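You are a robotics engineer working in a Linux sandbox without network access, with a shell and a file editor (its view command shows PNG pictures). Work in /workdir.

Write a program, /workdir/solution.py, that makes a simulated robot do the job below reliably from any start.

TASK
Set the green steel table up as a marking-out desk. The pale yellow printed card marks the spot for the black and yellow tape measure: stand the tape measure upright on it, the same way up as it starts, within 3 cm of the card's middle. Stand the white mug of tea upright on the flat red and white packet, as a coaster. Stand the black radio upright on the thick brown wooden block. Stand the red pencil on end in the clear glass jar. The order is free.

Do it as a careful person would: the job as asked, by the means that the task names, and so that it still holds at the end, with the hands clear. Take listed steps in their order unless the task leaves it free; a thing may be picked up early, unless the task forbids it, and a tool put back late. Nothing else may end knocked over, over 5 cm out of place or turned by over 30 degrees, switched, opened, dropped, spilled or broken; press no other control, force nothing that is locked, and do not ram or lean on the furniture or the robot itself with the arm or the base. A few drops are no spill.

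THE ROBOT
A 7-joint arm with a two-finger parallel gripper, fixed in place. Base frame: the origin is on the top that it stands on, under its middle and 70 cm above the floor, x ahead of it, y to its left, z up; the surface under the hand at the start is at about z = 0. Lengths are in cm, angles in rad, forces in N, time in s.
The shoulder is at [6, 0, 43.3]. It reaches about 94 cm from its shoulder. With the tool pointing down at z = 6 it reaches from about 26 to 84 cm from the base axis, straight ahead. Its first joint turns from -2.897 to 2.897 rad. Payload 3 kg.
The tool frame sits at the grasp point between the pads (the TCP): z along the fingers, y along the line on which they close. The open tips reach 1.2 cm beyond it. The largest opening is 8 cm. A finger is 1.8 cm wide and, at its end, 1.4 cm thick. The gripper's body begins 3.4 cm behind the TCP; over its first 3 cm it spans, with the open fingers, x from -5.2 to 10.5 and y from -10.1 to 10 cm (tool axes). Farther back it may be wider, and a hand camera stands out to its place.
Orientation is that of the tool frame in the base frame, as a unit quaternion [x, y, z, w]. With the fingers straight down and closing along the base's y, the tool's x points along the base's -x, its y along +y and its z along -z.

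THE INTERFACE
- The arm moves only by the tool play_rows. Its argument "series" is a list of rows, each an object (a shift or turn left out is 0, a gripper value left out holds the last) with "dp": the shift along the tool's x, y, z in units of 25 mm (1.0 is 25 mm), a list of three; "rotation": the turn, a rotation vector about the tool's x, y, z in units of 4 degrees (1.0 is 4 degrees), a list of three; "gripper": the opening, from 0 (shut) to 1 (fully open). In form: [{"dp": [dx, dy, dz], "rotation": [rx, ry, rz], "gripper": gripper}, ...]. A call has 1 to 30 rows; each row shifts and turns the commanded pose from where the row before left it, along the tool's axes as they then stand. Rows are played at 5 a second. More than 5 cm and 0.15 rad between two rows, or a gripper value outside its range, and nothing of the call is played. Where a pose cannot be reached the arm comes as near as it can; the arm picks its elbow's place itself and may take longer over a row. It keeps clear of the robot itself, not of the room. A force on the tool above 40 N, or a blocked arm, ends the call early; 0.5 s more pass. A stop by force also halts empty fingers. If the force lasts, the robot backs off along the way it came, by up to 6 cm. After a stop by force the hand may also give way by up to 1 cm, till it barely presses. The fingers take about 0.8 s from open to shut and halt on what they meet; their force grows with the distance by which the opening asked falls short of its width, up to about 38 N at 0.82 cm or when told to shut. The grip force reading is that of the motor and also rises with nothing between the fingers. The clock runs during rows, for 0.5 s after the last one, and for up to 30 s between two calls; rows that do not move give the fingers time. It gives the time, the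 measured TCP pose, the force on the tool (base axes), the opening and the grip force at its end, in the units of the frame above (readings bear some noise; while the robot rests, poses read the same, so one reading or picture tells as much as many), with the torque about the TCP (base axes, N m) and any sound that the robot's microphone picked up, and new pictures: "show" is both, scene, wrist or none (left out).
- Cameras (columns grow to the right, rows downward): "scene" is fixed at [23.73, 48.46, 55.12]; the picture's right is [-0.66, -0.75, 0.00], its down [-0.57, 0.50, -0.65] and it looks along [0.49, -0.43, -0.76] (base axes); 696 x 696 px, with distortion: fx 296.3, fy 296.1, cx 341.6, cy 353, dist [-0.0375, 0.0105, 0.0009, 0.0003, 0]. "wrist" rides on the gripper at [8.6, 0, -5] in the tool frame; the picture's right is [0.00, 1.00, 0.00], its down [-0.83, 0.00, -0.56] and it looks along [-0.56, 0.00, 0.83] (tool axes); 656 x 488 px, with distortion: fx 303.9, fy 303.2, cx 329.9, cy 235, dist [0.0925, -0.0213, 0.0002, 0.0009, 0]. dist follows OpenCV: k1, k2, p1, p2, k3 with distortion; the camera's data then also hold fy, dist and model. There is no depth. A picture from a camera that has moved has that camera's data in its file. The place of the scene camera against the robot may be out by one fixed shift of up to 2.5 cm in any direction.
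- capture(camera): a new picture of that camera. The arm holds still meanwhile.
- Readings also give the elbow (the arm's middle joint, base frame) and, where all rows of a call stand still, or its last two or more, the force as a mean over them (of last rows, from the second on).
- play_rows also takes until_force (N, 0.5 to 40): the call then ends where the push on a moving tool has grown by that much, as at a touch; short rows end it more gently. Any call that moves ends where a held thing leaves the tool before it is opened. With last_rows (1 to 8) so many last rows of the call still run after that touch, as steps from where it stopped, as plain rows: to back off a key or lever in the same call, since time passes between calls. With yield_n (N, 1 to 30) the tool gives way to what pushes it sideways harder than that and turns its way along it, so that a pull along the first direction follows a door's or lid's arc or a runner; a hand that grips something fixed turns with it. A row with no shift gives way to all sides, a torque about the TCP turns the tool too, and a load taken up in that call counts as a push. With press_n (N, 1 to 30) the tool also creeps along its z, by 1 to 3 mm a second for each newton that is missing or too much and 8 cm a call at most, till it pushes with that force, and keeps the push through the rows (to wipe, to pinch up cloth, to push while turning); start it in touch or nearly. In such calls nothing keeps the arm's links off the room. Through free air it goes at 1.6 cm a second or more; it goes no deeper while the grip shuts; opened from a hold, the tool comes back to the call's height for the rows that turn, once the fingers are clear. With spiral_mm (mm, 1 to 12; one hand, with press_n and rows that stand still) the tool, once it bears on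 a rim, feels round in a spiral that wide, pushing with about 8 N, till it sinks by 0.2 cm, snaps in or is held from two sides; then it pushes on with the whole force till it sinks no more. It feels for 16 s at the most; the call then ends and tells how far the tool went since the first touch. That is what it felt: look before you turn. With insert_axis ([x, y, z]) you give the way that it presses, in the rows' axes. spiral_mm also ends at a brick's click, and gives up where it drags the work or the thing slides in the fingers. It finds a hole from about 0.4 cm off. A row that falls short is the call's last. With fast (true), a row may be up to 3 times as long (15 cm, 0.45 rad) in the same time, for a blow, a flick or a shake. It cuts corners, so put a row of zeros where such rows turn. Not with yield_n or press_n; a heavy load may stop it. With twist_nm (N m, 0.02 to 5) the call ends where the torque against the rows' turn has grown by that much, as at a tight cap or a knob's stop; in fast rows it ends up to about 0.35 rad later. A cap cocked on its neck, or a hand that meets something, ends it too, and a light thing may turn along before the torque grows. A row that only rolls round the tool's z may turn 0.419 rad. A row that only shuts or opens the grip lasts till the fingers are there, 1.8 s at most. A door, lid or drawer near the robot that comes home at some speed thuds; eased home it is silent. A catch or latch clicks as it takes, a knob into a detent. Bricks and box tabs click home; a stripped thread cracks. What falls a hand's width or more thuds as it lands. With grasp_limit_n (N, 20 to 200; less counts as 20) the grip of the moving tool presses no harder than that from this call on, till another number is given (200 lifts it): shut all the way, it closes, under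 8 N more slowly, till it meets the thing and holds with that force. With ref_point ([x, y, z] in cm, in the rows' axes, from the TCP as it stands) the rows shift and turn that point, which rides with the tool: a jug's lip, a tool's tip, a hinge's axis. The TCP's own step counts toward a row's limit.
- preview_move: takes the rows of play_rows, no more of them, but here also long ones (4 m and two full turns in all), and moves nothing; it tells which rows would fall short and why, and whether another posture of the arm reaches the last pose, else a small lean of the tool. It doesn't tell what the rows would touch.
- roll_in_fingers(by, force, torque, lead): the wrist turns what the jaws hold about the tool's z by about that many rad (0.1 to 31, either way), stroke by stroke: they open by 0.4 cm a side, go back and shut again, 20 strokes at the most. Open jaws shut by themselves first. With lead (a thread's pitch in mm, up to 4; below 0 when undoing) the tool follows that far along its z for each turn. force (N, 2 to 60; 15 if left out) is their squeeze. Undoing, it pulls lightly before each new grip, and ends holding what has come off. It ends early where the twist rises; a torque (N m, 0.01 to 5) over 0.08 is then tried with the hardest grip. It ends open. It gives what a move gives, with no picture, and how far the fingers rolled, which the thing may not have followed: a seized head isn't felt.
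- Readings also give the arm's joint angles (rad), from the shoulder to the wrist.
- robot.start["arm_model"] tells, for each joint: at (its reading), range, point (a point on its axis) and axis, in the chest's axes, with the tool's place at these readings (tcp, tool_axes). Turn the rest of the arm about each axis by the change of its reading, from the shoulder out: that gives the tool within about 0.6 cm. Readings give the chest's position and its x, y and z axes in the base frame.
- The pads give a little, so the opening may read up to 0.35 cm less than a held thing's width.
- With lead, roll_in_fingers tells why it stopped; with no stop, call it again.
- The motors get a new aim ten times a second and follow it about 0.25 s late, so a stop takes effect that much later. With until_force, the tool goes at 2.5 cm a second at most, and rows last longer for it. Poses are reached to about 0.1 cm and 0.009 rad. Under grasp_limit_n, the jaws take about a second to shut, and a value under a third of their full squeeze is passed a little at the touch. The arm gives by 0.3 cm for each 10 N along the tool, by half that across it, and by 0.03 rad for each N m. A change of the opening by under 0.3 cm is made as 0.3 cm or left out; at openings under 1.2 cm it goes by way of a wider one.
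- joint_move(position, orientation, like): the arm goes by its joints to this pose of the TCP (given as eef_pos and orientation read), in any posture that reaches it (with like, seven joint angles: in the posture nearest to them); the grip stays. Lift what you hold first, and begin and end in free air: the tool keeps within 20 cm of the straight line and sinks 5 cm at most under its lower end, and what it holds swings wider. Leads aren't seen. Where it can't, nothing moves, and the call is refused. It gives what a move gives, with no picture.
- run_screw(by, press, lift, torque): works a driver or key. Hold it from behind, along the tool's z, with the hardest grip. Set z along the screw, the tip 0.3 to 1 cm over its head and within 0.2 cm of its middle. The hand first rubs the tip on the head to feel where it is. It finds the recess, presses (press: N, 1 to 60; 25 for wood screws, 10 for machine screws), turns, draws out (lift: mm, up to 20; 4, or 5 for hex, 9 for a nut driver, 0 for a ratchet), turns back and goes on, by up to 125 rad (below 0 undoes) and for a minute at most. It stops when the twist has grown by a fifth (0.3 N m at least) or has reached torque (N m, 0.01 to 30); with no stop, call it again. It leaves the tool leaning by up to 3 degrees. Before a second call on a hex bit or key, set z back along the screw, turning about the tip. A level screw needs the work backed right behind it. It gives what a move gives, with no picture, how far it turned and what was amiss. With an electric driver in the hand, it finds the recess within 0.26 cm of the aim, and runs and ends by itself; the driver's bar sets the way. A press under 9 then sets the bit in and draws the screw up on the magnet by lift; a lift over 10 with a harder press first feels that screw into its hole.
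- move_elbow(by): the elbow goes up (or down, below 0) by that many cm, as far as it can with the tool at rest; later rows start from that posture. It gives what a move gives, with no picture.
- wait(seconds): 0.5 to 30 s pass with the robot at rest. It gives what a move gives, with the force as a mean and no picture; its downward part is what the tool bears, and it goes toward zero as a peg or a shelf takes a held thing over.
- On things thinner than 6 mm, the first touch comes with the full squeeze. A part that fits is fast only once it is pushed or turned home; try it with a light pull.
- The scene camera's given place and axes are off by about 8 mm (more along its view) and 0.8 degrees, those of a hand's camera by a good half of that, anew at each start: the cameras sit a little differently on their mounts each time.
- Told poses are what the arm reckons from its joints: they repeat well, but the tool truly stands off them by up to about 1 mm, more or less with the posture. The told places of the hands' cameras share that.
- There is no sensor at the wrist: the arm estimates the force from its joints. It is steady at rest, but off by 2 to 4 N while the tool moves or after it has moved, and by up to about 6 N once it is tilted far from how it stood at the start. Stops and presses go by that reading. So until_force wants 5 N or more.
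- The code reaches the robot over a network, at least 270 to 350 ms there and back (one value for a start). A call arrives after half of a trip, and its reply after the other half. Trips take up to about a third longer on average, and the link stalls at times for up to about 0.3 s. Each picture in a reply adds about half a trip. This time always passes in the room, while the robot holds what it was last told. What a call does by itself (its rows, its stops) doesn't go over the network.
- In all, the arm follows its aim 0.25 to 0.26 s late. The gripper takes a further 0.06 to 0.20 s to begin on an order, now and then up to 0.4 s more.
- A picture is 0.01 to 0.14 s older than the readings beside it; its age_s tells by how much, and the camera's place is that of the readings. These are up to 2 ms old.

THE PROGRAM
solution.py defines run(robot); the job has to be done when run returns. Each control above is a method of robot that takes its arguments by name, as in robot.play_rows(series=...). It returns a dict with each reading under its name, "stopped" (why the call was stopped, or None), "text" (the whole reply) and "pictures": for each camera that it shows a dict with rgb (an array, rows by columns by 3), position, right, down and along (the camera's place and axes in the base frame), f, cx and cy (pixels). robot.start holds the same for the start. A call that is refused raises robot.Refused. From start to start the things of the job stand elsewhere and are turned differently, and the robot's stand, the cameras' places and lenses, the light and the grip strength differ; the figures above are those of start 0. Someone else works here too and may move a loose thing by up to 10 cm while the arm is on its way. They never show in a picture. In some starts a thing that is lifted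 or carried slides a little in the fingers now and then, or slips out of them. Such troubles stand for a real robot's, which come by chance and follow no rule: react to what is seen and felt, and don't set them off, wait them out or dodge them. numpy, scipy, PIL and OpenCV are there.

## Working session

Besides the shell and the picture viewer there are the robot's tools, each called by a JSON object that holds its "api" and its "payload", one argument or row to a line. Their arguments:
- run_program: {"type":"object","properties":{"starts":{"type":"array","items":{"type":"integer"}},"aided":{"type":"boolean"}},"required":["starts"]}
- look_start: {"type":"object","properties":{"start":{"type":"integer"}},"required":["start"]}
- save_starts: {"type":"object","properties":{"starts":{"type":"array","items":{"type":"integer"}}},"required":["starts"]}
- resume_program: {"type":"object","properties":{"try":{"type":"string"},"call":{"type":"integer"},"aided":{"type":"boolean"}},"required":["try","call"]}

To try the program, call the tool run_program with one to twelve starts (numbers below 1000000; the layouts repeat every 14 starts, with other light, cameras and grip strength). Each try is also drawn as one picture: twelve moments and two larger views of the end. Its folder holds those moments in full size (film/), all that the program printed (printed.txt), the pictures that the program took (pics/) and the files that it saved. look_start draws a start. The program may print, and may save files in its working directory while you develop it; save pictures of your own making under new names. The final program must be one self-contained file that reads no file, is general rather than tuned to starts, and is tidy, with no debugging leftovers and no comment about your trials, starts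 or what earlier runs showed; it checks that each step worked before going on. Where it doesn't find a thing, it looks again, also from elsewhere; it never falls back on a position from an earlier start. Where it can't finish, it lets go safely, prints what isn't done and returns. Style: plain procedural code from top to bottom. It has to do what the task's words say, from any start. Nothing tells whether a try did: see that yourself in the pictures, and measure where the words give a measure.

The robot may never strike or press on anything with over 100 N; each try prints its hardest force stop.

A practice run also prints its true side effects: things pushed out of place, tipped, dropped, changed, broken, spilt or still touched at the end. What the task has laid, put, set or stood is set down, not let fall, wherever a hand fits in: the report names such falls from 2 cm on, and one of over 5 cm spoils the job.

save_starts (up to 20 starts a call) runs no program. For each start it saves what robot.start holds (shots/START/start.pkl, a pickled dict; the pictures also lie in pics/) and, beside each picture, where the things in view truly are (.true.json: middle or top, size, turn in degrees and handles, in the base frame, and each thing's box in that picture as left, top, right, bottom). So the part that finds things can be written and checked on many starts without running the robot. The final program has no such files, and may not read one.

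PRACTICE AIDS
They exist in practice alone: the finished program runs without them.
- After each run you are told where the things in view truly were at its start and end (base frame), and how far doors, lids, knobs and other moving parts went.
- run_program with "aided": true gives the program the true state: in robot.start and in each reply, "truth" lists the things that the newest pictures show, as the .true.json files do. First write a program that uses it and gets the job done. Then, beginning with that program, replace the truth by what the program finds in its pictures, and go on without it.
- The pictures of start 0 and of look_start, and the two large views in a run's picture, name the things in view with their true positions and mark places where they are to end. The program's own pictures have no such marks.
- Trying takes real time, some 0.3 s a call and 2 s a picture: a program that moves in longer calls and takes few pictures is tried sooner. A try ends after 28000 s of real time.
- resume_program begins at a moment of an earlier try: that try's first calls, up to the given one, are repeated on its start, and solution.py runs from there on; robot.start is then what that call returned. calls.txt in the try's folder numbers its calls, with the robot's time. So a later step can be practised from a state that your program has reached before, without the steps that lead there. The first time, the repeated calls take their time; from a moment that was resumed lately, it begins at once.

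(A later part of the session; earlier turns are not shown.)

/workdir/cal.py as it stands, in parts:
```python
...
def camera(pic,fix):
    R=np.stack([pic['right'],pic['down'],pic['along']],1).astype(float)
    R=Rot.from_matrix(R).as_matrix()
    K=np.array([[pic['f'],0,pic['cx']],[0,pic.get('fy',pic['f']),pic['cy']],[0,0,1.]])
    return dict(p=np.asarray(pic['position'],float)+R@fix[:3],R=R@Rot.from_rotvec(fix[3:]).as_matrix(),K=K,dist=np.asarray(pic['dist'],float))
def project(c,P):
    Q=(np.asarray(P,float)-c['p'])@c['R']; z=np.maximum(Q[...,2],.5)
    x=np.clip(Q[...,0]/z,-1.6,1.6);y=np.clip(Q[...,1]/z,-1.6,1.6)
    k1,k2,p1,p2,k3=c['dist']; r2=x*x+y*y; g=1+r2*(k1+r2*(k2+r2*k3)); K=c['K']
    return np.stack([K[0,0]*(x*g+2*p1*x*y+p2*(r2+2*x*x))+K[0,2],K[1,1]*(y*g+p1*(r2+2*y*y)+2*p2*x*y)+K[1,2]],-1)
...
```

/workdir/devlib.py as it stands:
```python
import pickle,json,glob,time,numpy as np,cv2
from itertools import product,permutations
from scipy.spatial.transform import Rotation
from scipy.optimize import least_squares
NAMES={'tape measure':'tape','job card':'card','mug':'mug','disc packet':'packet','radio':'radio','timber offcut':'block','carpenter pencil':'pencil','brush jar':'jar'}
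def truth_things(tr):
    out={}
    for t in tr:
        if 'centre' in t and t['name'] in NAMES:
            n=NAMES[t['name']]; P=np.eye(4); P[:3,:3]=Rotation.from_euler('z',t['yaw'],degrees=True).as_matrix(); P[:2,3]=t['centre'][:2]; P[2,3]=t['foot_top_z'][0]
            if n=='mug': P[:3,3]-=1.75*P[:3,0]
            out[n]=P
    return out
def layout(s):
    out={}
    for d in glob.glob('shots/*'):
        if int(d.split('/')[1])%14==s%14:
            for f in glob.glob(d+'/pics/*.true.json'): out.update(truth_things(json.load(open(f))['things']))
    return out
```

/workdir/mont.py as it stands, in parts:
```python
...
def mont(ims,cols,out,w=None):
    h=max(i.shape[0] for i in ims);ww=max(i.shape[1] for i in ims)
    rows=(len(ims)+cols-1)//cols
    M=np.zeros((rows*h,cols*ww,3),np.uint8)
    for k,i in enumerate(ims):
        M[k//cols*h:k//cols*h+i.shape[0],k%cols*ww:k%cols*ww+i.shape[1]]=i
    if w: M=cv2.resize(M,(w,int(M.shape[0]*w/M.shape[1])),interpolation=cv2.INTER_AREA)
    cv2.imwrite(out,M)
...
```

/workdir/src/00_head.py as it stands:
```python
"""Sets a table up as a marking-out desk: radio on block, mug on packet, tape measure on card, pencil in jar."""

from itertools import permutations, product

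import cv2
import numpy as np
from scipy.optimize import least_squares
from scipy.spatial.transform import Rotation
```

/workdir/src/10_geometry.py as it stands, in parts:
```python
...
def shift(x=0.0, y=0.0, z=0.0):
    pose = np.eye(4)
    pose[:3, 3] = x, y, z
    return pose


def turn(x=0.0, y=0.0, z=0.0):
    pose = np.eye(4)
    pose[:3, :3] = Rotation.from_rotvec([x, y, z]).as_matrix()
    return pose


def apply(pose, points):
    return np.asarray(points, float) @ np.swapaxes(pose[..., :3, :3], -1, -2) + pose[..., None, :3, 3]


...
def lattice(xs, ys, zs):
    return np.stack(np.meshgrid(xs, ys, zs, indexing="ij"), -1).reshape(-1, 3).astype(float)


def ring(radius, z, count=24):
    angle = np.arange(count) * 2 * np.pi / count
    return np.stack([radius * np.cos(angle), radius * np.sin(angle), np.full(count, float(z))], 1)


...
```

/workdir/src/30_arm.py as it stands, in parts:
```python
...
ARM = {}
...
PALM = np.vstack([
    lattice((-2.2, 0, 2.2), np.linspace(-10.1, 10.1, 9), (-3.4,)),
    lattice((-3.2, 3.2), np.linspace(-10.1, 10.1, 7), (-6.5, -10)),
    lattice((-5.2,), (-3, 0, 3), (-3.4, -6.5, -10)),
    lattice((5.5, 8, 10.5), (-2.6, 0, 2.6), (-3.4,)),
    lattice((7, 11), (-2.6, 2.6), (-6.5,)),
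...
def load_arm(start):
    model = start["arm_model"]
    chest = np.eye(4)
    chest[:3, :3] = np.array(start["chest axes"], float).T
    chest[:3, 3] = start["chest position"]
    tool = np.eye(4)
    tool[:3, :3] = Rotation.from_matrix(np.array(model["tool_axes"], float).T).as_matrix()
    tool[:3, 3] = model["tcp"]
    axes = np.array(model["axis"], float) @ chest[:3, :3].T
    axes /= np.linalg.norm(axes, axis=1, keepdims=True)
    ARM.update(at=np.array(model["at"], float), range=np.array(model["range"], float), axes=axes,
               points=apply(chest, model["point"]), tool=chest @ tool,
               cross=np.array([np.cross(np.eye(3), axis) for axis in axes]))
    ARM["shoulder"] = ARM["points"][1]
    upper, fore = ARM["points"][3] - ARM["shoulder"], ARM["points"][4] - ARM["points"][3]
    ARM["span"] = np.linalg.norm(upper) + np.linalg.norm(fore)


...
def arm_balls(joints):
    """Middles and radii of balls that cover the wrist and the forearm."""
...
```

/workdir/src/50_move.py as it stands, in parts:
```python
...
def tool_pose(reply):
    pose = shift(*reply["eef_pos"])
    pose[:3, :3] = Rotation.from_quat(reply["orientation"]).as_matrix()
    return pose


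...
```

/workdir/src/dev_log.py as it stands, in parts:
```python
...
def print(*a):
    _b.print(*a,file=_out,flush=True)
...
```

```bash
cd /workdir && cat mont.py geo.py; ls runs runs/004_start1 | head -60; cat > data.py <<'E'
import pickle,cv2,numpy as np,glob
def load(run,s):
    L=pickle.load(open(glob.glob(f'/workdir/runs/{run}_start{s}/log.pkl')[0],'rb'))
    out=[]
    for e in L:
        r=e[2] if isinstance(e,tuple) else e
        for p in (r.get('pictures') or {}).values():
            if 'png' in p: p['rgb']=cv2.imdecode(p.pop('png'),1)
        out.append(r)
    return out
E
python3 - <<'E'
from data import *
from mont import mont
L=load('004',1)
print([ (i,list(r['pictures'])) for i,r in enumerate(L) if r.get('pictures')])
print({k:v for k,v in L[0]['pictures']['wrist'].items() if k!='rgb'})
print(L[0].keys())
for t in L[0]['truth']: print(t)
E
```

```text
import sys,cv2,numpy as np
def mont(ims,cols,out,w=None):
    h=max(i.shape[0] for i in ims);ww=max(i.shape[1] for i in ims)
    rows=(len(ims)+cols-1)//cols
    M=np.zeros((rows*h,cols*ww,3),np.uint8)
    for k,i in enumerate(ims):
        M[k//cols*h:k//cols*h+i.shape[0],k%cols*ww:k%cols*ww+i.shape[1]]=i
    if w: M=cv2.resize(M,(w,int(M.shape[0]*w/M.shape[1])),interpolation=cv2.INTER_AREA)
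    cv2.imwrite(out,M)
if __name__=='__main__':
    ims=[]
    for f in sys.argv[3:]:
        i=cv2.imread(f); cv2.putText(i,f[-34:],(5,18),0,0.55,(255,0,255),2); ims.append(i)
    mont(ims,int(sys.argv[2]),sys.argv[1])
import pickle,json,numpy as np,cv2
def proj(c,P):
    P=np.asarray(P,float)-np.asarray(c['position'])
    z=P@np.asarray(c['along']); x=P@np.asarray(c['right'])/z; y=P@np.asarray(c['down'])/z
    k1,k2,p1,p2,k3=c['dist']; r2=x*x+y*y; g=1+r2*(k1+r2*(k2+r2*k3))
    return np.stack([c['f']*(x*g+2*p1*x*y+p2*(r2+2*x*x))+c['cx'],c['fy']*(y*g+p1*(r2+2*y*y)+2*p2*x*y)+c['cy']],-1)
def load(s,cam):
    d=pickle.load(open(f'shots/{s}/start.pkl','rb'))
    T={t['name']:t for c in ('scene','wrist') for t in json.load(open(f'shots/{s}/pics/000_{c}.true.json'))['things'] if 'centre' in t}
    return d['pictures'][cam],T
runs:
002_start0
003_start0
004_start1
004_start10
004_start11
004_start12
004_start13
004_start2
004_start3
004_start5
004_start6
004_start7
004_start8
004_start9
005_start8

runs/004_start1:
calls.txt
dev.txt
film
film.png
log.pkl
pics
printed.txt
solution.py
[(0, ['scene', 'wrist']), (3, ['scene', 'wrist']), (5, ['scene', 'wrist']), (7, ['scene', 'wrist']), (9, ['scene', 'wrist']), (11, ['scene', 'wrist']), (12, ['wrist']), (13, ['wrist']), (14, ['wrist']), (15, ['scene', 'wrist']), (16, ['scene', 'wrist']), (17, ['wrist']), (19, ['wrist']), (20, ['scene', 'wrist']), (23, ['scene', 'wrist']), (24, ['wrist']), (25, ['wrist']), (26, ['wrist']), (27, ['scene', 'wrist']), (28, ['scene', 'wrist']), (29, ['wrist']), (31, ['wrist']), (32, ['scene', 'wrist']), (35, ['scene', 'wrist']), (36, ['wrist']), (37, ['wrist']), (38, ['wrist']), (39, ['scene', 'wrist']), (40, ['scene', 'wrist']), (41, ['wrist']), (43, ['wrist']), (44, ['scene', 'wrist']), (47, ['scene',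 'wrist']), (48, ['wrist']), (51, ['wrist']), (52, ['wrist']), (53, ['scene', 'wrist']), (55, ['scene', 'wrist']), (56, ['wrist']), (58, ['wrist']), (59, ['scene', 'wrist']), (62, ['scene', 'wrist'])]
{'position': array([  1.04, -40.2 ,  43.18]), 'right': array([-7.0e-04,  1.0e+00,  1.1e-03]), 'down': array([ 8.275e-01, -1.000e-04,  5.616e-01]), 'along': array([ 0.5616,  0.0013, -0.8275]), 'f': 303.9, 'cx': 329.9, 'cy': 235.0, 'fy': 303.2, 'dist': array([ 0.0925, -0.0213,  0.0002,  0.0009,  0.    ]), 'model': 'radial', 'age_s': 0.089}
dict_keys(['stopped', 'text', 't', 'eef_pos', 'orientation', 'contact_force', 'torque', 'finger_gap', 'grip_force', 'joint angles', 'elbow', 'chest position', 'chest axes', 'truth', 'pictures', 'arm_model'])
{'name': 'tape measure', 'centre': [32.1, -64.9, 3.3], 'size': [7.2, 3.2, 6.7], 'yaw': 0.0, 'tilt': 1, 'foot_top_z': [0.0, 6.7]}
{'name': 'job card', 'centre': [51.3, -39.7, 0.0], 'size': [12.7, 7.6, 0.1], 'yaw': 2.0, 'tilt': 0, 'foot_top_z': [0.0, 0.1]}
{'name': 'mug', 'centre': [62.7, -58.4, 4.8], 'size': [11.6, 7.8, 9.5], 'yaw': 34.0, 'tilt': 0, 'foot_top_z': [0.0, 9.5], 'handles': [[67.1, -55.4, 5.6]]}
{'name': 'disc packet', 'centre': [44.7, -27.4, 1.3], 'size': [11.0, 11.0, 2.5], 'yaw': 177.0, 'tilt': 0, 'foot_top_z': [0.0, 2.5]}
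{'name': 'radio', 'centre': [36.6, 10.7, 9.6], 'size': [26.0, 8.6, 19.2], 'yaw': -65.0, 'tilt': 0, 'foot_top_z': [0.0, 19.2], 'handles': [[36.6, 10.7, 18.4]]}
{'name': 'timber offcut', 'centre': [62.8, -3.1, 3.0], 'size': [28.0, 14.0, 6.0], 'yaw': 81.0, 'tilt': 0, 'foot_top_z': [0.0, 6.0]}
{'name': 'carpenter pencil', 'centre': [25.8, -28.3, 0.4], 'size': [11.0, 1.3, 0.8], 'yaw': -14.0, 'tilt': 0, 'foot_top_z': [0.0, 0.8]}
{'name': 'brush jar', 'top': [35.0, -13.2, 0.4], 'size': [4.8, 4.8], 'yaw': 62.0}
```

```bash
cd /workdir && python3 - <<'E'
from data import *
from mont import mont
L=load('004',1)
ims=[L[i]['pictures']['wrist']['rgb'][...,::-1] for i in (3,5,7,9)]+[L[i]['pictures']['scene']['rgb'][...,::-1] for i in (3,)]
mont(ims[:4],2,'v/a.png')
E
```

```text
(no output)
```

View /workdir/v/a.png

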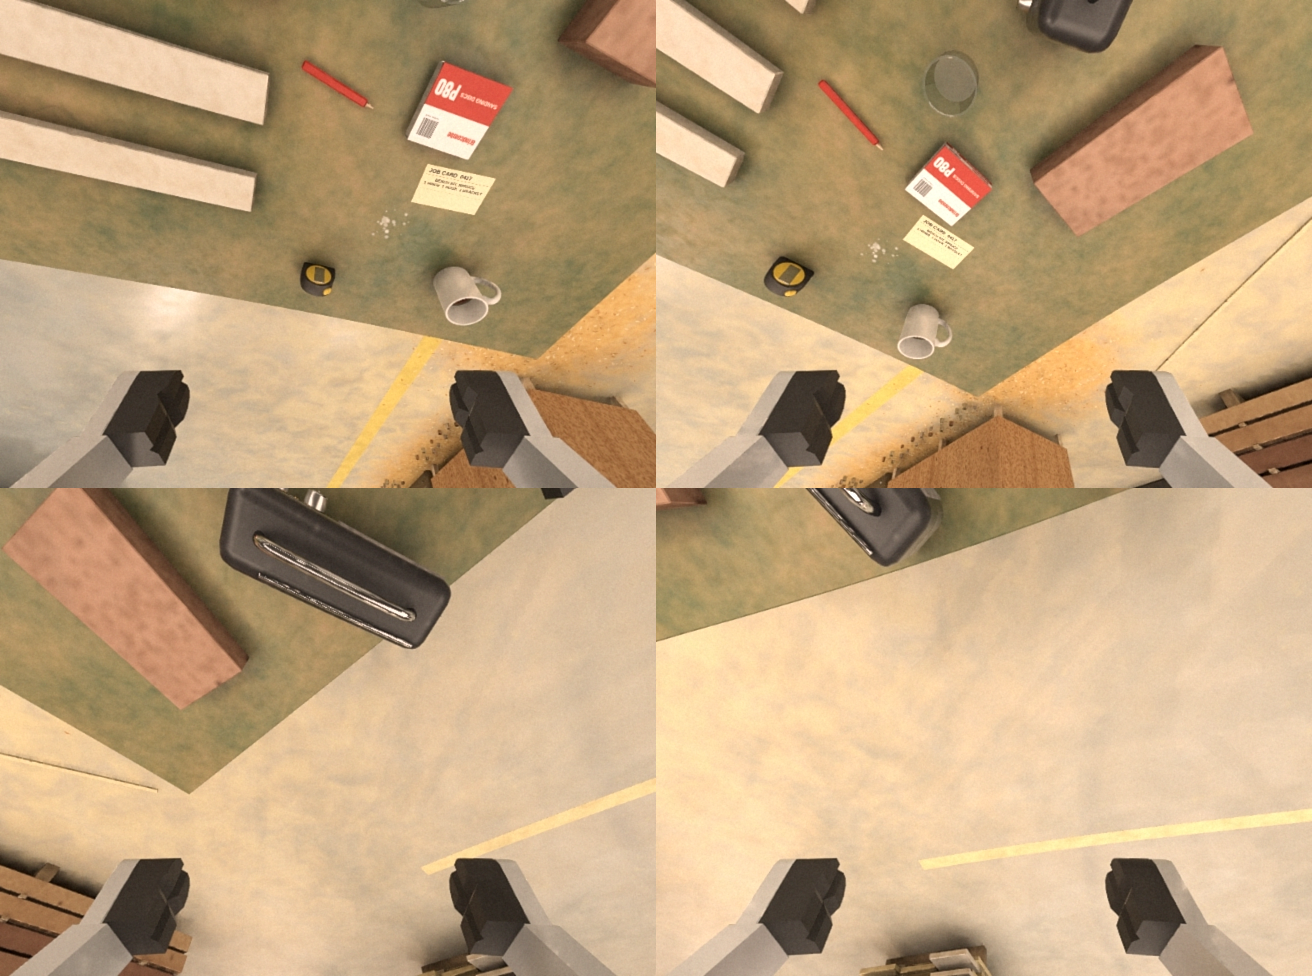

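```bash
cd /workdir && cat > t2.py <<'E'
from data import *
from devlib import *
from cal import camera,project
for s in (1,2,3,5,6,7,8,9,10,11,12,13):
    L=load('004',s); T=layout(s)
    pts=np.array([T[n][:3,3] for n in T]); lo=pts.min(0);hi=pts.max(0)
    rng=np.random.default_rng(0); w=rng.dirichlet(np.ones(len(pts))*.4,3000); G=w@pts; G[:,2]=0
    for cam in('wrist','scene'):
        row=[];grey=[]
        for r in L[:16]:
            p=(r.get('pictures') or {}).get(cam)
            if not p: continue
            c=camera(p,np.zeros(6)); uv=project(c,G); z=(G-c['p'])@c['R'][:,2]
            h,wd=p['rgb'].shape[:2]
            ok=(z>3)&(uv[:,0]>0)&(uv[:,0]<wd-1)&(uv[:,1]>0)&(uv[:,1]<(330 if cam=='wrist' else h-1))
            if ok.sum()<300: continue
            col=p['rgb'][uv[ok,1].astype(int),uv[ok,0].astype(int)]
            row.append(np.median(col,0).astype(int).tolist())
        print(s,cam,*row[:5])
E
python3 t2.py
```

```text
1 wrist [149, 121, 82] [165, 137, 95] [171, 142, 97] [149, 127, 88] [153, 133, 94]
1 scene [144, 131, 96] [144, 131, 96] [142, 130, 95] [142, 130, 94] [143, 130, 95]
2 wrist [116, 113, 87] [117, 114, 88] [106, 104, 80] [110, 108, 83] [105, 103, 80]
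2 scene [131, 119, 88] [131, 120, 88] [132, 120, 89] [131, 120, 88] [130, 119, 87]
3 wrist [135, 126, 92] [127, 117, 83] [146, 137, 99] [132, 123, 89] [127, 118, 83]
3 scene [143, 128, 87] [147, 131, 89] [148, 132, 90] [148, 132, 90] [147, 131, 89]
5 wrist [134, 114, 89] [123, 109, 83] [116, 103, 79] [121, 107, 81] [131, 116, 90]
5 scene [138, 139, 113] [200, 205, 205] [140, 141, 115] [140, 141, 115] [140, 141, 115]
6 wrist [118, 116, 90] [132, 127, 96] [111, 108, 83] [104, 102, 78] [115, 112, 86]
6 scene [129, 121, 95] [132, 124, 97] [133, 125, 97] [133, 125, 97] [131, 124, 96]
7 wrist [125, 116, 87] [135, 121, 90] [137, 127, 95] [136, 127, 96]
7 scene [138, 130, 99] [139, 131, 100] [140, 131, 100] [140, 131, 100] [140, 131, 100]
8 wrist [125, 124, 101] [127, 125, 100] [129, 127, 102] [116, 116, 94]
8 scene [124, 121, 95] [126, 124, 98] [126, 124, 98] [124, 122, 96] [125, 123, 97]
9 wrist [129, 121, 89] [137, 129, 98] [120, 113, 86]
9 scene [143, 134, 99] [143, 134, 99] [142, 133, 99] [140, 131, 98] [141, 133, 98]
10 wrist [127, 122, 91] [135, 129, 95] [116, 111, 82] [124, 121, 90] [135, 128, 98]
10 scene [121, 119, 91] [124, 122, 93] [124, 122, 93] [122, 120, 92] [123, 121, 92]
11 wrist [122, 115, 81] [130, 122, 85] [148, 138, 97] [129, 121, 85] [129, 119, 80]
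11 scene [137, 138, 110] [141, 142, 113] [140, 140, 112] [139, 139, 110] [140, 140, 111]
12 wrist [132, 122, 91] [145, 135, 101] [137, 126, 93]
12 scene [137, 130, 98] [137, 130, 98] [137, 129, 97] [135, 128, 96] [136, 129, 97]
13 wrist [127, 121, 93] [137, 130, 100] [130, 124, 95]
13 scene [146, 138, 106] [149, 142, 108] [148, 141, 108] [147, 140, 107] [148, 141, 107]
```

```bash
cd /workdir && cat > src/20_camera.py <<'E'
# ---------------------------------------------------------------------------
# Pictures, and how the cameras truly sit on their mounts
# ---------------------------------------------------------------------------

MOUNT = {"wrist": np.zeros(6), "scene": np.zeros(6)}
TABLE_COLOUR = {"wrist": np.array([4.8, 0.07, 0.3]), "scene": np.array([4.8, 0.07, 0.3])}
TABLE_SPREAD = np.array([0.2, 0.06, 0.06])

# The map of the table: its first corner, its number of cells and their size.
CORNER, CELLS, CELL = np.array([-20.0, -105.0]), (540, 840), 0.25


def camera_pose(view, mount=None):
    mount = MOUNT[view["camera"]] if mount is None else mount
    return view["pose"] @ shift(*mount[:3]) @ turn(*mount[3:])


def projection(view):
    return view["lens"] @ np.linalg.inv(camera_pose(view))[:3]


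def project(matrix, points):
    """Pixels and depths of points."""
    seen = points @ matrix[:, :3].T + matrix[:, 3]
    return seen[..., :2] / np.maximum(seen[..., 2:], 1.0), seen[..., 2]


def paint(image, matrix, points, value, margin=0):
    """Fills the outline of the convex body round the points."""
    pixels, depth = project(matrix, points)
    if (depth > 1).sum() > 2:
        outline = cv2.convexHull(np.round(pixels[depth > 1] * 8).astype(np.int32))
        cv2.fillConvexPoly(image, outline, value, shift=3)
        if margin:
            cv2.polylines(image, [outline], True, value, 2 * margin, shift=3)


def robot_bodies(reply, camera):
    """Convex bodies that cover the parts of the robot that the camera may see."""
    tool, gap = tool_pose(reply), reply["finger_gap"]
    finger = [lattice((-1.1, 1.1), (gap / 2 - 0.1, gap / 2 + 1.7), (1.3, -1.5)),
              np.vstack([lattice((-1.2, 1.2), (gap / 2, gap / 2 + 2.2), (-1.0,)),
                         lattice((-1.4, 1.4), (gap / 2, gap / 2 + 3.6), (-3.6,))])]
    bodies = [apply(tool, part * (1, side, 1)) for part in finger for side in (1, -1)]
    bodies.append(lattice((-20.5, 16), (-15, 22.5), (0, 10.3)))
    if camera == "scene":
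        joints = np.array([reply["joint angles"]], float)
        middles, radii = arm_balls(joints)
        middles, radii = [*middles[0], ARM["shoulder"], (6, 0, 10)], [*radii, 11, 10]
        ball = np.vstack([ring(np.cos(angle), np.sin(angle), 10) for angle in np.linspace(-1.3, 1.3, 5)])
        balls = [middle + 1.2 * size * ball for middle, size in zip(middles, radii)]
        bodies += [np.vstack(pair) for pair in zip(balls, balls[1:])] + [apply(tool, PALM * (1.15, 1.15, 1))]
    return bodies


def read_view(camera, reply):
    """A picture without distortion, in log colours (lightness, redness, yellowness) relative to the table's."""
    picture = reply["pictures"][camera]
    lens = np.array([[picture["f"], 0, picture["cx"]], [0, picture.get("fy", picture["f"]), picture["cy"]], [0, 0, 1]])
    pose = shift(*picture["position"])
    pose[:3, :3] = Rotation.from_matrix(np.array([picture["right"], picture["down"], picture["along"]]).T).as_matrix()
    rgb = np.asarray(picture["rgb"], np.float32)
    maps = cv2.initUndistortRectifyMap(lens, np.array(picture.get("dist", np.zeros(5)), float), None, lens,
                                       rgb.shape[1::-1], cv2.CV_32FC1)
    level = np.log(cv2.remap(cv2.GaussianBlur(rgb, (0, 0), 0.6), *maps, cv2.INTER_LINEAR) + 8)
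    colour = level @ np.float32([[1 / 3, 1, 0.5], [1 / 3, -1, 0.5], [1 / 3, 0, -1]])
    free = cv2.erode(cv2.remap(np.ones(rgb.shape[:2], np.uint8), *maps, cv2.INTER_NEAREST), np.ones((3, 3)))
    view = dict(camera=camera, lens=lens, pose=pose, free=free)
    for body in robot_bodies(reply, camera):
        paint(free, projection(view), body, 0, 6)
    view["colour"] = colour - table_colour(camera, colour[::5, ::5][free[::5, ::5] > 0]).astype(np.float32)
    return view


def table_colour(camera, samples):
    """The densest colour near the table's last one; the camera's exposure changes from picture to picture."""
    colour = TABLE_COLOUR[camera]
    for widen in (2, 1.5, 1, 1, 1, 1, 1, 1):
        weight = np.exp(-0.5 * (((samples - colour) / (TABLE_SPREAD * (1, widen, widen))) ** 2).sum(1))
        colour = (weight @ samples + 20 * TABLE_COLOUR[camera]) / (weight.sum() + 20)
    if weight.mean() > 0.15:
        TABLE_COLOUR[camera] = colour
    return colour


def cell_places(cells):
    return CORNER + CELL * np.asarray(cells, float)


def from_above(view, image, height=0.0, step=1):
    """The image as it falls on the level plane at the given height, in the map's cells (rows x, columns y)."""
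    cell = CELL * step
    plane = np.array([[0, cell, CORNER[0]], [cell, 0, CORNER[1]], [0, 0, height], [0, 0, 1]])
    matrix, size = projection(view) @ plane, (CELLS[1] // step, CELLS[0] // step)
    flat = cv2.warpPerspective(image, matrix, size, flags=cv2.INTER_LINEAR | cv2.WARP_INVERSE_MAP)
    flat[matrix[2, 0] * np.arange(size[0]) + matrix[2, 1] * np.arange(size[1])[:, None] + matrix[2, 2] < 2] = 0
    return flat


def sharpness(view, step=1):
    """For each cell of the map, about how many pixels the view spends on a centimetre there."""
    eye = camera_pose(view)[:3, 3]
    x, y = (CORNER[k] + CELL * step * np.arange(CELLS[k] // step, dtype=np.float32) - eye[k] for k in (0, 1))
    return (view["lens"][0, 0] * eye[2] / (x[:, None] ** 2 + y ** 2 + eye[2] ** 2)).astype(np.float32)


def bare_table(view):
    """Where the picture shows the table's paint."""
    alike = ((view["colour"] / np.float32([0.16, 0.07, 0.055])) ** 2).sum(2) < 7
    return cv2.medianBlur((alike & (view["free"] > 0)).astype(np.uint8), 5)


def blotches(view):
    """The fine pattern of the table's paint from above, and where it is seen."""
    seen = from_above(view, cv2.erode(bare_table(view), np.ones((5, 5))).astype(np.float32)) > 0.99
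    seen = (seen & (sharpness(view) > 1.7)).astype(np.float32)
    flat = from_above(view, view["colour"] @ np.float32([0.5, 1, 0])) * seen
    fine, coarse = (cv2.GaussianBlur(flat, (0, 0), size) / (cv2.GaussianBlur(seen, (0, 0), size) + 1e-3)
                    for size in (1, 6))
    return (fine - coarse) * seen, seen


def match_blotches(first, second, search, half=14):
    """Pairs of places at which two views show the same patch of the table."""
    both = cv2.blur(first[1] * second[1], (2 * half + 1, 2 * half + 1), borderType=cv2.BORDER_CONSTANT)
    wide, pairs = half + search, []
    for i, j in np.argwhere(both[wide:-wide:half, wide:-wide:half] > 0.97) * half + wide:
        fit = cv2.matchTemplate(second[0][i - wide:i + wide + 1, j - wide:j + wide + 1],
                                first[0][i - half:i + half + 1, j - half:j + half + 1], cv2.TM_CCOEFF_NORMED)
        a, b = np.unravel_index(fit.argmax(), fit.shape)
        if fit[a, b] > 0.72 and 0 < a < 2 * search and 0 < b < 2 * search:
            finer = [(low - high) / (2 * (low + high - 2 * top) - 1e-9)
                     for low, top, high in (fit[a - 1:a + 2, b], fit[a, b - 1:b + 2])]
            pairs.append([(i, j), (i + a - search + finer[0], j + b - search + finer[1])])
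    return cell_places(np.reshape(pairs, (-1, 2, 2)))


def calibrate(views):
    """Corrects the cameras' mounts so that all views agree on the blotches of the table's paint."""
    for search in (18, 8):
        flats, poses, links = [blotches(view) for view in views], [camera_pose(view) for view in views], []
        for i, j in combinations(range(len(views)), 2):
            if "wrist" in (views[i]["camera"], views[j]["camera"]):
                places = np.pad(match_blotches(flats[i], flats[j], search), ((0, 0), (0, 0), (0, 1)))
                links.append([(k, apply(np.linalg.inv(poses[k]), places[:, side])) for side, k in enumerate((i, j))])

        def mismatch(mounts):
            mount = {"wrist": mounts[:6], "scene": mounts[6:]}
            eyes = [camera_pose(view, mount[view["camera"]]) for view in views]
            errors = [mounts * np.repeat([0.1, 5, 0.03, 2], 3)]
            for link in links:
                rays = [(eyes[k][:3, 3], directions @ eyes[k][:3, :3].T) for k, directions in link]
                first, second = (eye[:2] - ray[:, :2] * eye[2] / ray[:, 2:] for eye, ray in rays)
                errors.append((first - second).ravel())
            return np.concatenate(errors)

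        best = least_squares(mismatch, np.concatenate([MOUNT["wrist"], MOUNT["scene"]]), loss="cauchy",
                             f_scale=search / 60, x_scale=np.repeat([1, 0.02, 1, 0.02], 3)).x
        MOUNT["wrist"], MOUNT["scene"] = best[:6], best[6:]
E
sed -i 's/from itertools import permutations, product/from itertools import combinations, product/' src/00_head.py
cat > lib.py <<'E'
# loads the parts into one namespace (dev)
import time,pickle,os,sys,glob,json
from data import load
from devlib import truth_things,layout,NAMES
from mont import mont
for _f in sorted(glob.glob('/workdir/src/[0-8]*.py')): exec(compile(open(_f).read(),_f,'exec'))
def reset():
    MOUNT.update(wrist=np.zeros(6),scene=np.zeros(6)); TABLE_COLOUR.update(wrist=np.array([4.8,.07,.3]),scene=np.array([4.8,.07,.3]))
def show(view,table=(4.8,.0,.25)):
    c=view['colour']+np.float32(table)
    M=np.linalg.inv(np.float32([[1 / 3, 1, 0.5], [1 / 3, -1, 0.5], [1 / 3, 0, -1]]))
    return np.ascontiguousarray(np.clip(np.exp(c@M)-8,0,255).astype(np.uint8)[...,::-1])
RUNS=(1,2,3,5,6,7,8,9,10,11,12,13)
E
cat > t3.py <<'E'
from lib import *
out={}
for s in RUNS:
    L=load('004',s); reset(); load_arm(L[0])
    R=[r for r in L if r.get('pictures')]
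    t=time.time()
    V=[read_view('wrist',r) for r in R[:5]]+[read_view('scene',r) for r in (R[1],R[4])]
    t1=time.time();calibrate(V); a=np.r_[MOUNT['wrist'],MOUNT['scene']];t2=time.time()
    V+=[read_view('wrist',r) for r in R[5:] if 'scene' in r['pictures'] and r['finger_gap']>2.9 and r['grip_force']<5]
    calibrate(V); b=np.r_[MOUNT['wrist'],MOUNT['scene']]; out[s]=b
    k=np.repeat([1,57.3,1,57.3],3)
    print(s,len(V),'%.1f %.1f %.1f'%(t1-t,t2-t1,time.time()-t2),(b*k).round(2),((a-b)*k).round(2),TABLE_COLOUR['wrist'].round(2))
pickle.dump(out,open('mounts.pkl','wb'))
E
python3 -c "
import numpy as np; np.set_printoptions(suppress=True,linewidth=250); exec(open('t3.py').read())"
```

```text
1 16 0.2 1.4 3.3 [ 0.41 -0.81  0.63  0.31 -0.16 -0.04 -0.97  1.75 -2.27  0.06  0.3  -0.58] [ 0.09  0.13 -0.06  0.1  -0.09  0.04  0.18  0.11 -0.16  0.12 -0.13  0.09] [4.79 0.15 0.43]
2 17 0.1 1.0 3.0 [-0.07  0.39 -0.65 -0.16  0.25 -0.33  1.73  0.62 -0.67 -0.33 -0.4  -0.18] [ 0.07  0.03 -0.06 -0.03 -0.08  0.02 -0.    0.   -0.13  0.02 -0.04  0.06] [4.66 0.01 0.22]
3 17 0.2 1.0 3.2 [-0.27 -0.03  0.02 -0.17  0.05  0.01  1.51  1.15 -3.8  -0.19 -0.21  0.08] [-0.05  0.02  0.01  0.02  0.01  0.06 -0.02 -0.1   0.04 -0.05  0.    0.03] [4.76 0.07 0.36]
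5 14 0.1 0.9 1.9 [ 0.12  0.25 -0.59 -0.46  0.23 -0.32 -1.    1.21 -1.91 -0.07  0.27  0.79] [ 0.49  0.06  0.15 -0.35 -1.59  2.94 -3.89 -0.04  0.56  0.18  2.73  1.96] [4.77 0.11 0.3 ]
6 17 0.1 0.8 2.1 [ 0.18 -0.17  0.69  0.09 -0.29 -0.28 -0.08  0.86 -1.27 -0.56 -0.55 -0.12] [-0.02  0.01  0.01  0.03  0.01 -0.   -0.02 -0.04  0.05 -0.02  0.01 -0.02] [4.71 0.02 0.25]
7 17 0.1 1.0 3.0 [ 0.22  0.34 -0.37  0.17  0.52  0.31  1.06 -0.26  1.76 -0.4   0.29 -0.57] [-0.01 -0.17  0.12 -0.02 -0.01  0.01 -0.08  0.12  0.21  0.04  0.   -0.  ] [4.81 0.07 0.31]
8 13 0.2 1.1 1.9 [ 0.14  0.57  0.6   0.04 -0.25  0.17  0.84  1.04 -1.45  0.41 -0.41 -0.27] [ 0.19  0.13 -0.11  0.    0.13 -0.2   0.33 -0.27 -0.1  -0.01 -0.12 -0.2 ] [4.78 0.03 0.24]
9 16 0.1 1.0 2.7 [-0.02 -0.09  0.64 -0.61 -0.09  0.24 -1.89  0.12 -1.19  0.1  -0.23  0.23] [ 0.11 -0.02  0.02  0.04 -0.11  0.02 -0.13  0.05  0.15  0.01  0.06  0.03] [4.77 0.06 0.29]
10 15 0.1 0.9 2.3 [ 0.37 -0.3   0.45 -0.58 -0.02  0.67 -0.21 -1.8   1.34 -0.41 -0.69 -0.58] [ 0.02 -0.03 -0.01 -0.05 -0.06  0.04 -0.06  0.02 -0.08 -0.01  0.06  0.04] [4.83 0.04 0.31]
11 17 0.1 1.0 3.1 [ 0.04  0.09  0.13 -0.05  0.04 -0.2  -1.24  0.56 -0.41 -0.74 -0.25  0.41] [ 0.02 -0.01  0.03  0.02 -0.05  0.04  0.01  0.06  0.    0.02 -0.01  0.04] [4.83 0.07 0.38]
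12 16 0.2 1.2 3.3 [ 0.11  0.03  0.41 -0.05 -0.1   0.52  1.73  0.2  -0.72  0.24 -0.62 -0.33] [ 0.07  0.04  0.03  0.07 -0.02 -0.05  0.1  -0.05  0.06 -0.02 -0.1  -0.03] [4.78 0.07 0.32]
13 15 0.1 1.0 2.5 [ 0.27 -0.26  0.54  0.18  0.16 -0.28  0.79  0.51  0.21  0.04  0.77 -0.21] [ 0.06  0.02  0.01  0.02  0.09 -0.17  0.12 -0.06  0.11  0.03 -0.1  -0.17] [4.82 0.06 0.28]
```

```bash
cd /workdir && cat > t4.py <<'E'
from lib import *
M=pickle.load(open('mounts.pkl','rb')); ims=[]
for s in RUNS:
    L=load('004',s); reset(); load_arm(L[0]); MOUNT.update(wrist=M[s][:6],scene=M[s][6:])
    R=[r for r in L if r.get('pictures')]
    V=[read_view('wrist',r) for r in R[:5]]
    acc=0;w=1e-6
    for v in V:
        k=(from_above(v,v['free'].astype(np.float32),0,2)>.99)*sharpness(v,2)**4
        acc=acc+from_above(v,show(v),0,2)*k[...,None]; w=w+k
    im=np.ascontiguousarray((acc/w[...,None]).astype(np.uint8)[::-1,::-1]); cv2.putText(im,str(s),(5,25),0,.8,(255,0,255),2); ims.append(im)
mont(ims,4,'v/a.png')
E
python3 t4.py
```

```text
(no output)
```

View /workdir/v/a.png

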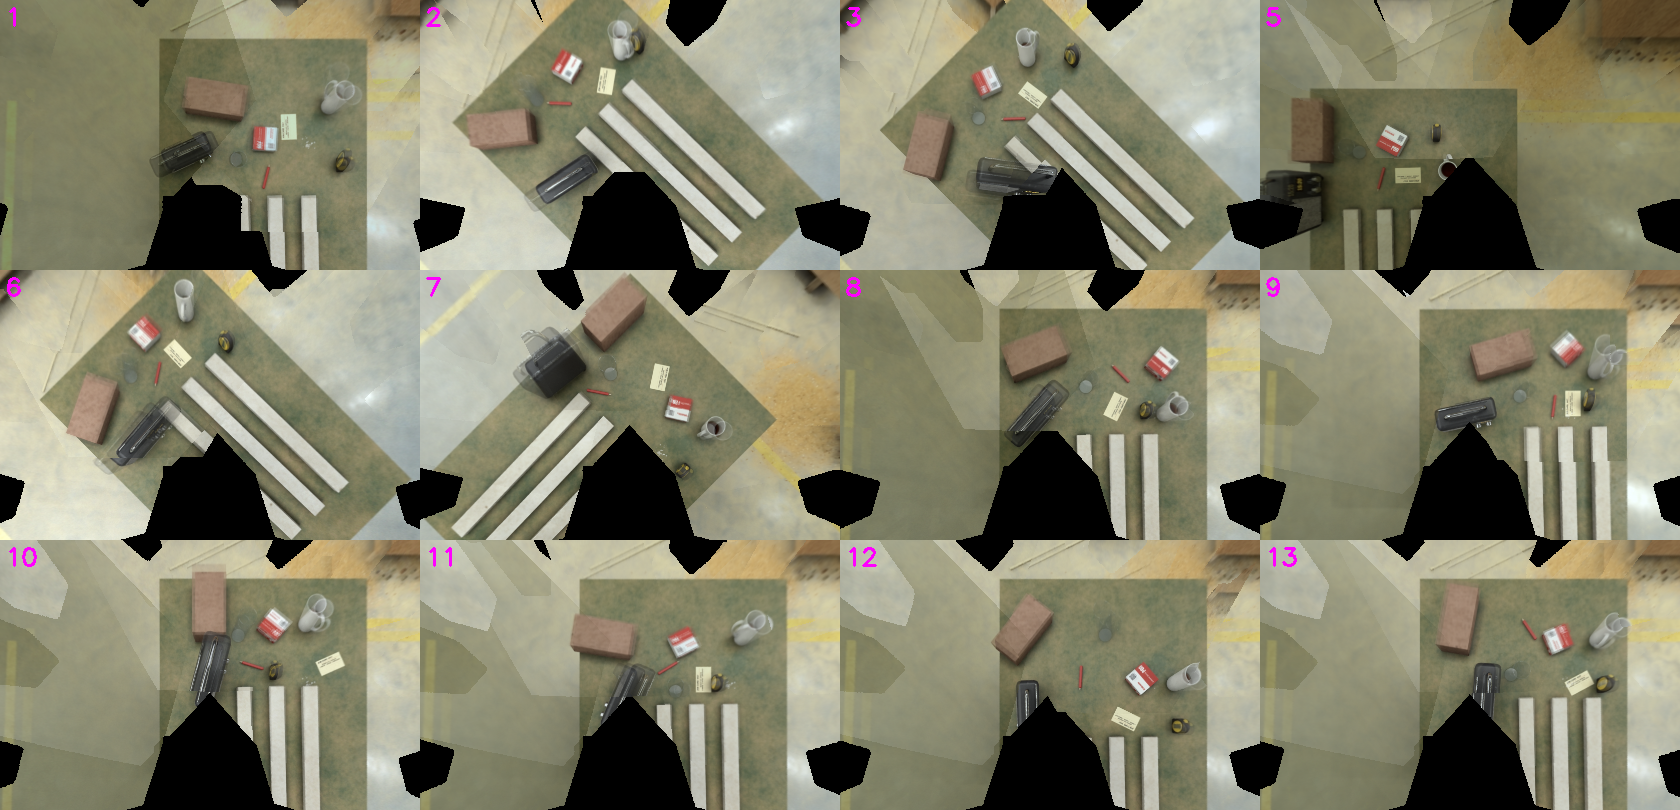

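```bash
cd /workdir && python3 - <<'E'
s=open('src/20_camera.py').read()
a=s.index('    view["colour"] = colour - table_colour'); b=s.index('def cell_places')
s=s[:a]+'''    view["table"] = np.zeros_like(free)
    paint(view["table"], projection(view), table_points(), 1)
    samples = colour[::4, ::4][(free & view["table"])[::4, ::4] > 0]
    view["colour"] = colour - table_colour(camera, samples).astype(np.float32)
    return view


def table_colour(camera, samples):
    """The densest colour near the table's last one; the camera's exposure changes from picture to picture."""
    colour = TABLE[camera]
    for widen in (2, 1.5, 1, 1, 1, 1, 1, 1):
        weight = np.exp(-0.5 * (((samples - colour) / (0.2, 0.06 * widen, 0.06 * widen)) ** 2).sum(1))
        colour = (weight @ samples + 10 * TABLE[camera]) / (weight.sum() + 10)
    if weight.sum() > 600:
        TABLE[camera] = colour
    return colour


def table_points():
    """Points all over the table top, as far as it is known."""
    outline = TABLE["outline"]
    edge = np.vstack([np.linspace(a, b, 12) for a, b in zip(outline, np.roll(outline, 1, 0))])
    middle = outline.mean(0)
    return np.pad(np.vstack([middle + share * (edge - middle) for share in (1, 0.7, 0.4)]), ((0, 0), (0, 1)))


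def outline_table(views):
    """Widens the table's outline to the paint that the views show."""
    paint_seen = sum(from_above(view, bare_table(view).astype(np.float32), step=4) * (sharpness(view, 4) > 1)
                     for view in views)
    seen = sum(from_above(view, view["free"].astype(np.float32), step=4) * (sharpness(view, 4) > 1) for view in views)
    painted = cv2.morphologyEx((paint_seen > 0.5 * seen + 0.2).astype(np.uint8), cv2.MORPH_OPEN, np.ones((3, 3)))
    count, parts, stats, _ = cv2.connectedComponentsWithStats(cv2.dilate(painted, np.ones((7, 7))))
    if count > 1:
        cells = np.argwhere((parts == 1 + stats[1:, cv2.CC_STAT_AREA].argmax()) & (painted > 0))
        TABLE["outline"] = cv2.convexHull(cell_places(4 * cells).astype(np.float32))[:, 0].astype(float)


'''+s[b:]
s=s.replace('''TABLE_COLOUR = {"wrist": np.array([4.8, 0.07, 0.3]), "scene": np.array([4.8, 0.07, 0.3])}
TABLE_SPREAD = np.array([0.2, 0.06, 0.06])
''','''TABLE = {"wrist": np.array([4.8, 0.07, 0.3]), "scene": np.array([4.8, 0.07, 0.3])}
''')
open('src/20_camera.py','w').write(s)
s=open('lib.py').read()
s=s.replace("def reset():","def reset(start):\n    load_arm(start); TABLE['outline']=np.array(start['eef_pos'][:2])+ring(18,0,8)[:,:2]").replace('TABLE_COLOUR','TABLE')
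s+='''
def survey_views(L):
    R=[r for r in L if r.get('pictures')]; V=[]
    for k,r in enumerate(R[:5]):
        for cam in ('wrist','scene') if k in (0,1,4) else ('wrist',):
            V.append(read_view(cam,r)); outline_table(V)
    return R,V
'''
open('lib.py','w').write(s)
E
cat > t4.py <<'E'
from lib import *
M=pickle.load(open('mounts.pkl','rb')); ims=[]
for s in RUNS:
    L=load('004',s); reset(L[0])
    R,V=survey_views(L); calibrate(V); print(s,((np.r_[MOUNT['wrist'],MOUNT['scene']]-M[s])*np.repeat([1,57.3,1,57.3],3)).round(2).tolist())
    acc=0;w=1e-6
    for v in V:
        k=(from_above(v,v['free'].astype(np.float32),0,2)>.99)*sharpness(v,2)**4
        acc=acc+from_above(v,show(v),0,2)*k[...,None]; w=w+k
    im=(acc/w[...,None]).astype(np.uint8)
    cv2.polylines(im,[((TABLE['outline']-CORNER)/.5)[:,::-1].astype(np.int32)],True,(0,0,255))
    im=np.ascontiguousarray(im[::-1,::-1]); cv2.putText(im,str(s),(5,25),0,.8,(255,0,255),2); ims.append(im)
mont(ims,4,'v/a.png')
E
python3 t4.py
```

```text
1 [0.09, 0.13, -0.04, 0.09, -0.09, 0.04, 0.18, 0.1, -0.13, 0.1, -0.12, 0.1]
2 [0.06, 0.04, -0.06, -0.03, -0.08, 0.02, -0.05, 0.01, -0.14, 0.03, -0.01, 0.06]
3 [-0.06, 0.01, 0.01, 0.01, 0.02, 0.06, -0.01, -0.07, 0.05, -0.04, -0.01, 0.04]
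5 [-0.0, 0.01, -0.0, -0.01, -0.0, 0.03, 0.23, 0.15, -0.04, 0.12, -0.09, 0.12]
6 [-0.02, 0.03, 0.01, 0.04, 0.0, 0.01, -0.12, -0.01, 0.01, 0.01, 0.07, -0.03]
7 [-0.0, -0.18, 0.12, -0.04, -0.01, 0.0, -0.08, 0.11, 0.21, 0.03, 0.0, 0.0]
8 [0.06, -0.02, -0.02, -0.02, 0.04, -0.08, 0.06, -0.08, 0.01, 0.01, -0.04, -0.08]
9 [0.12, -0.0, 0.01, 0.06, -0.12, 0.02, -0.08, 0.05, 0.14, 0.02, 0.02, 0.04]
10 [0.04, -0.02, -0.02, -0.05, -0.07, 0.04, -0.04, 0.02, -0.09, 0.0, 0.04, 0.05]
11 [0.01, -0.02, 0.03, 0.01, -0.05, 0.03, -0.02, 0.05, 0.02, 0.01, 0.01, 0.04]
12 [0.07, 0.04, 0.03, 0.08, -0.02, -0.05, 0.09, -0.05, 0.07, -0.02, -0.09, -0.03]
13 [0.07, 0.02, 0.0, 0.02, 0.1, -0.17, 0.13, -0.05, 0.1, 0.04, -0.11, -0.18]
```

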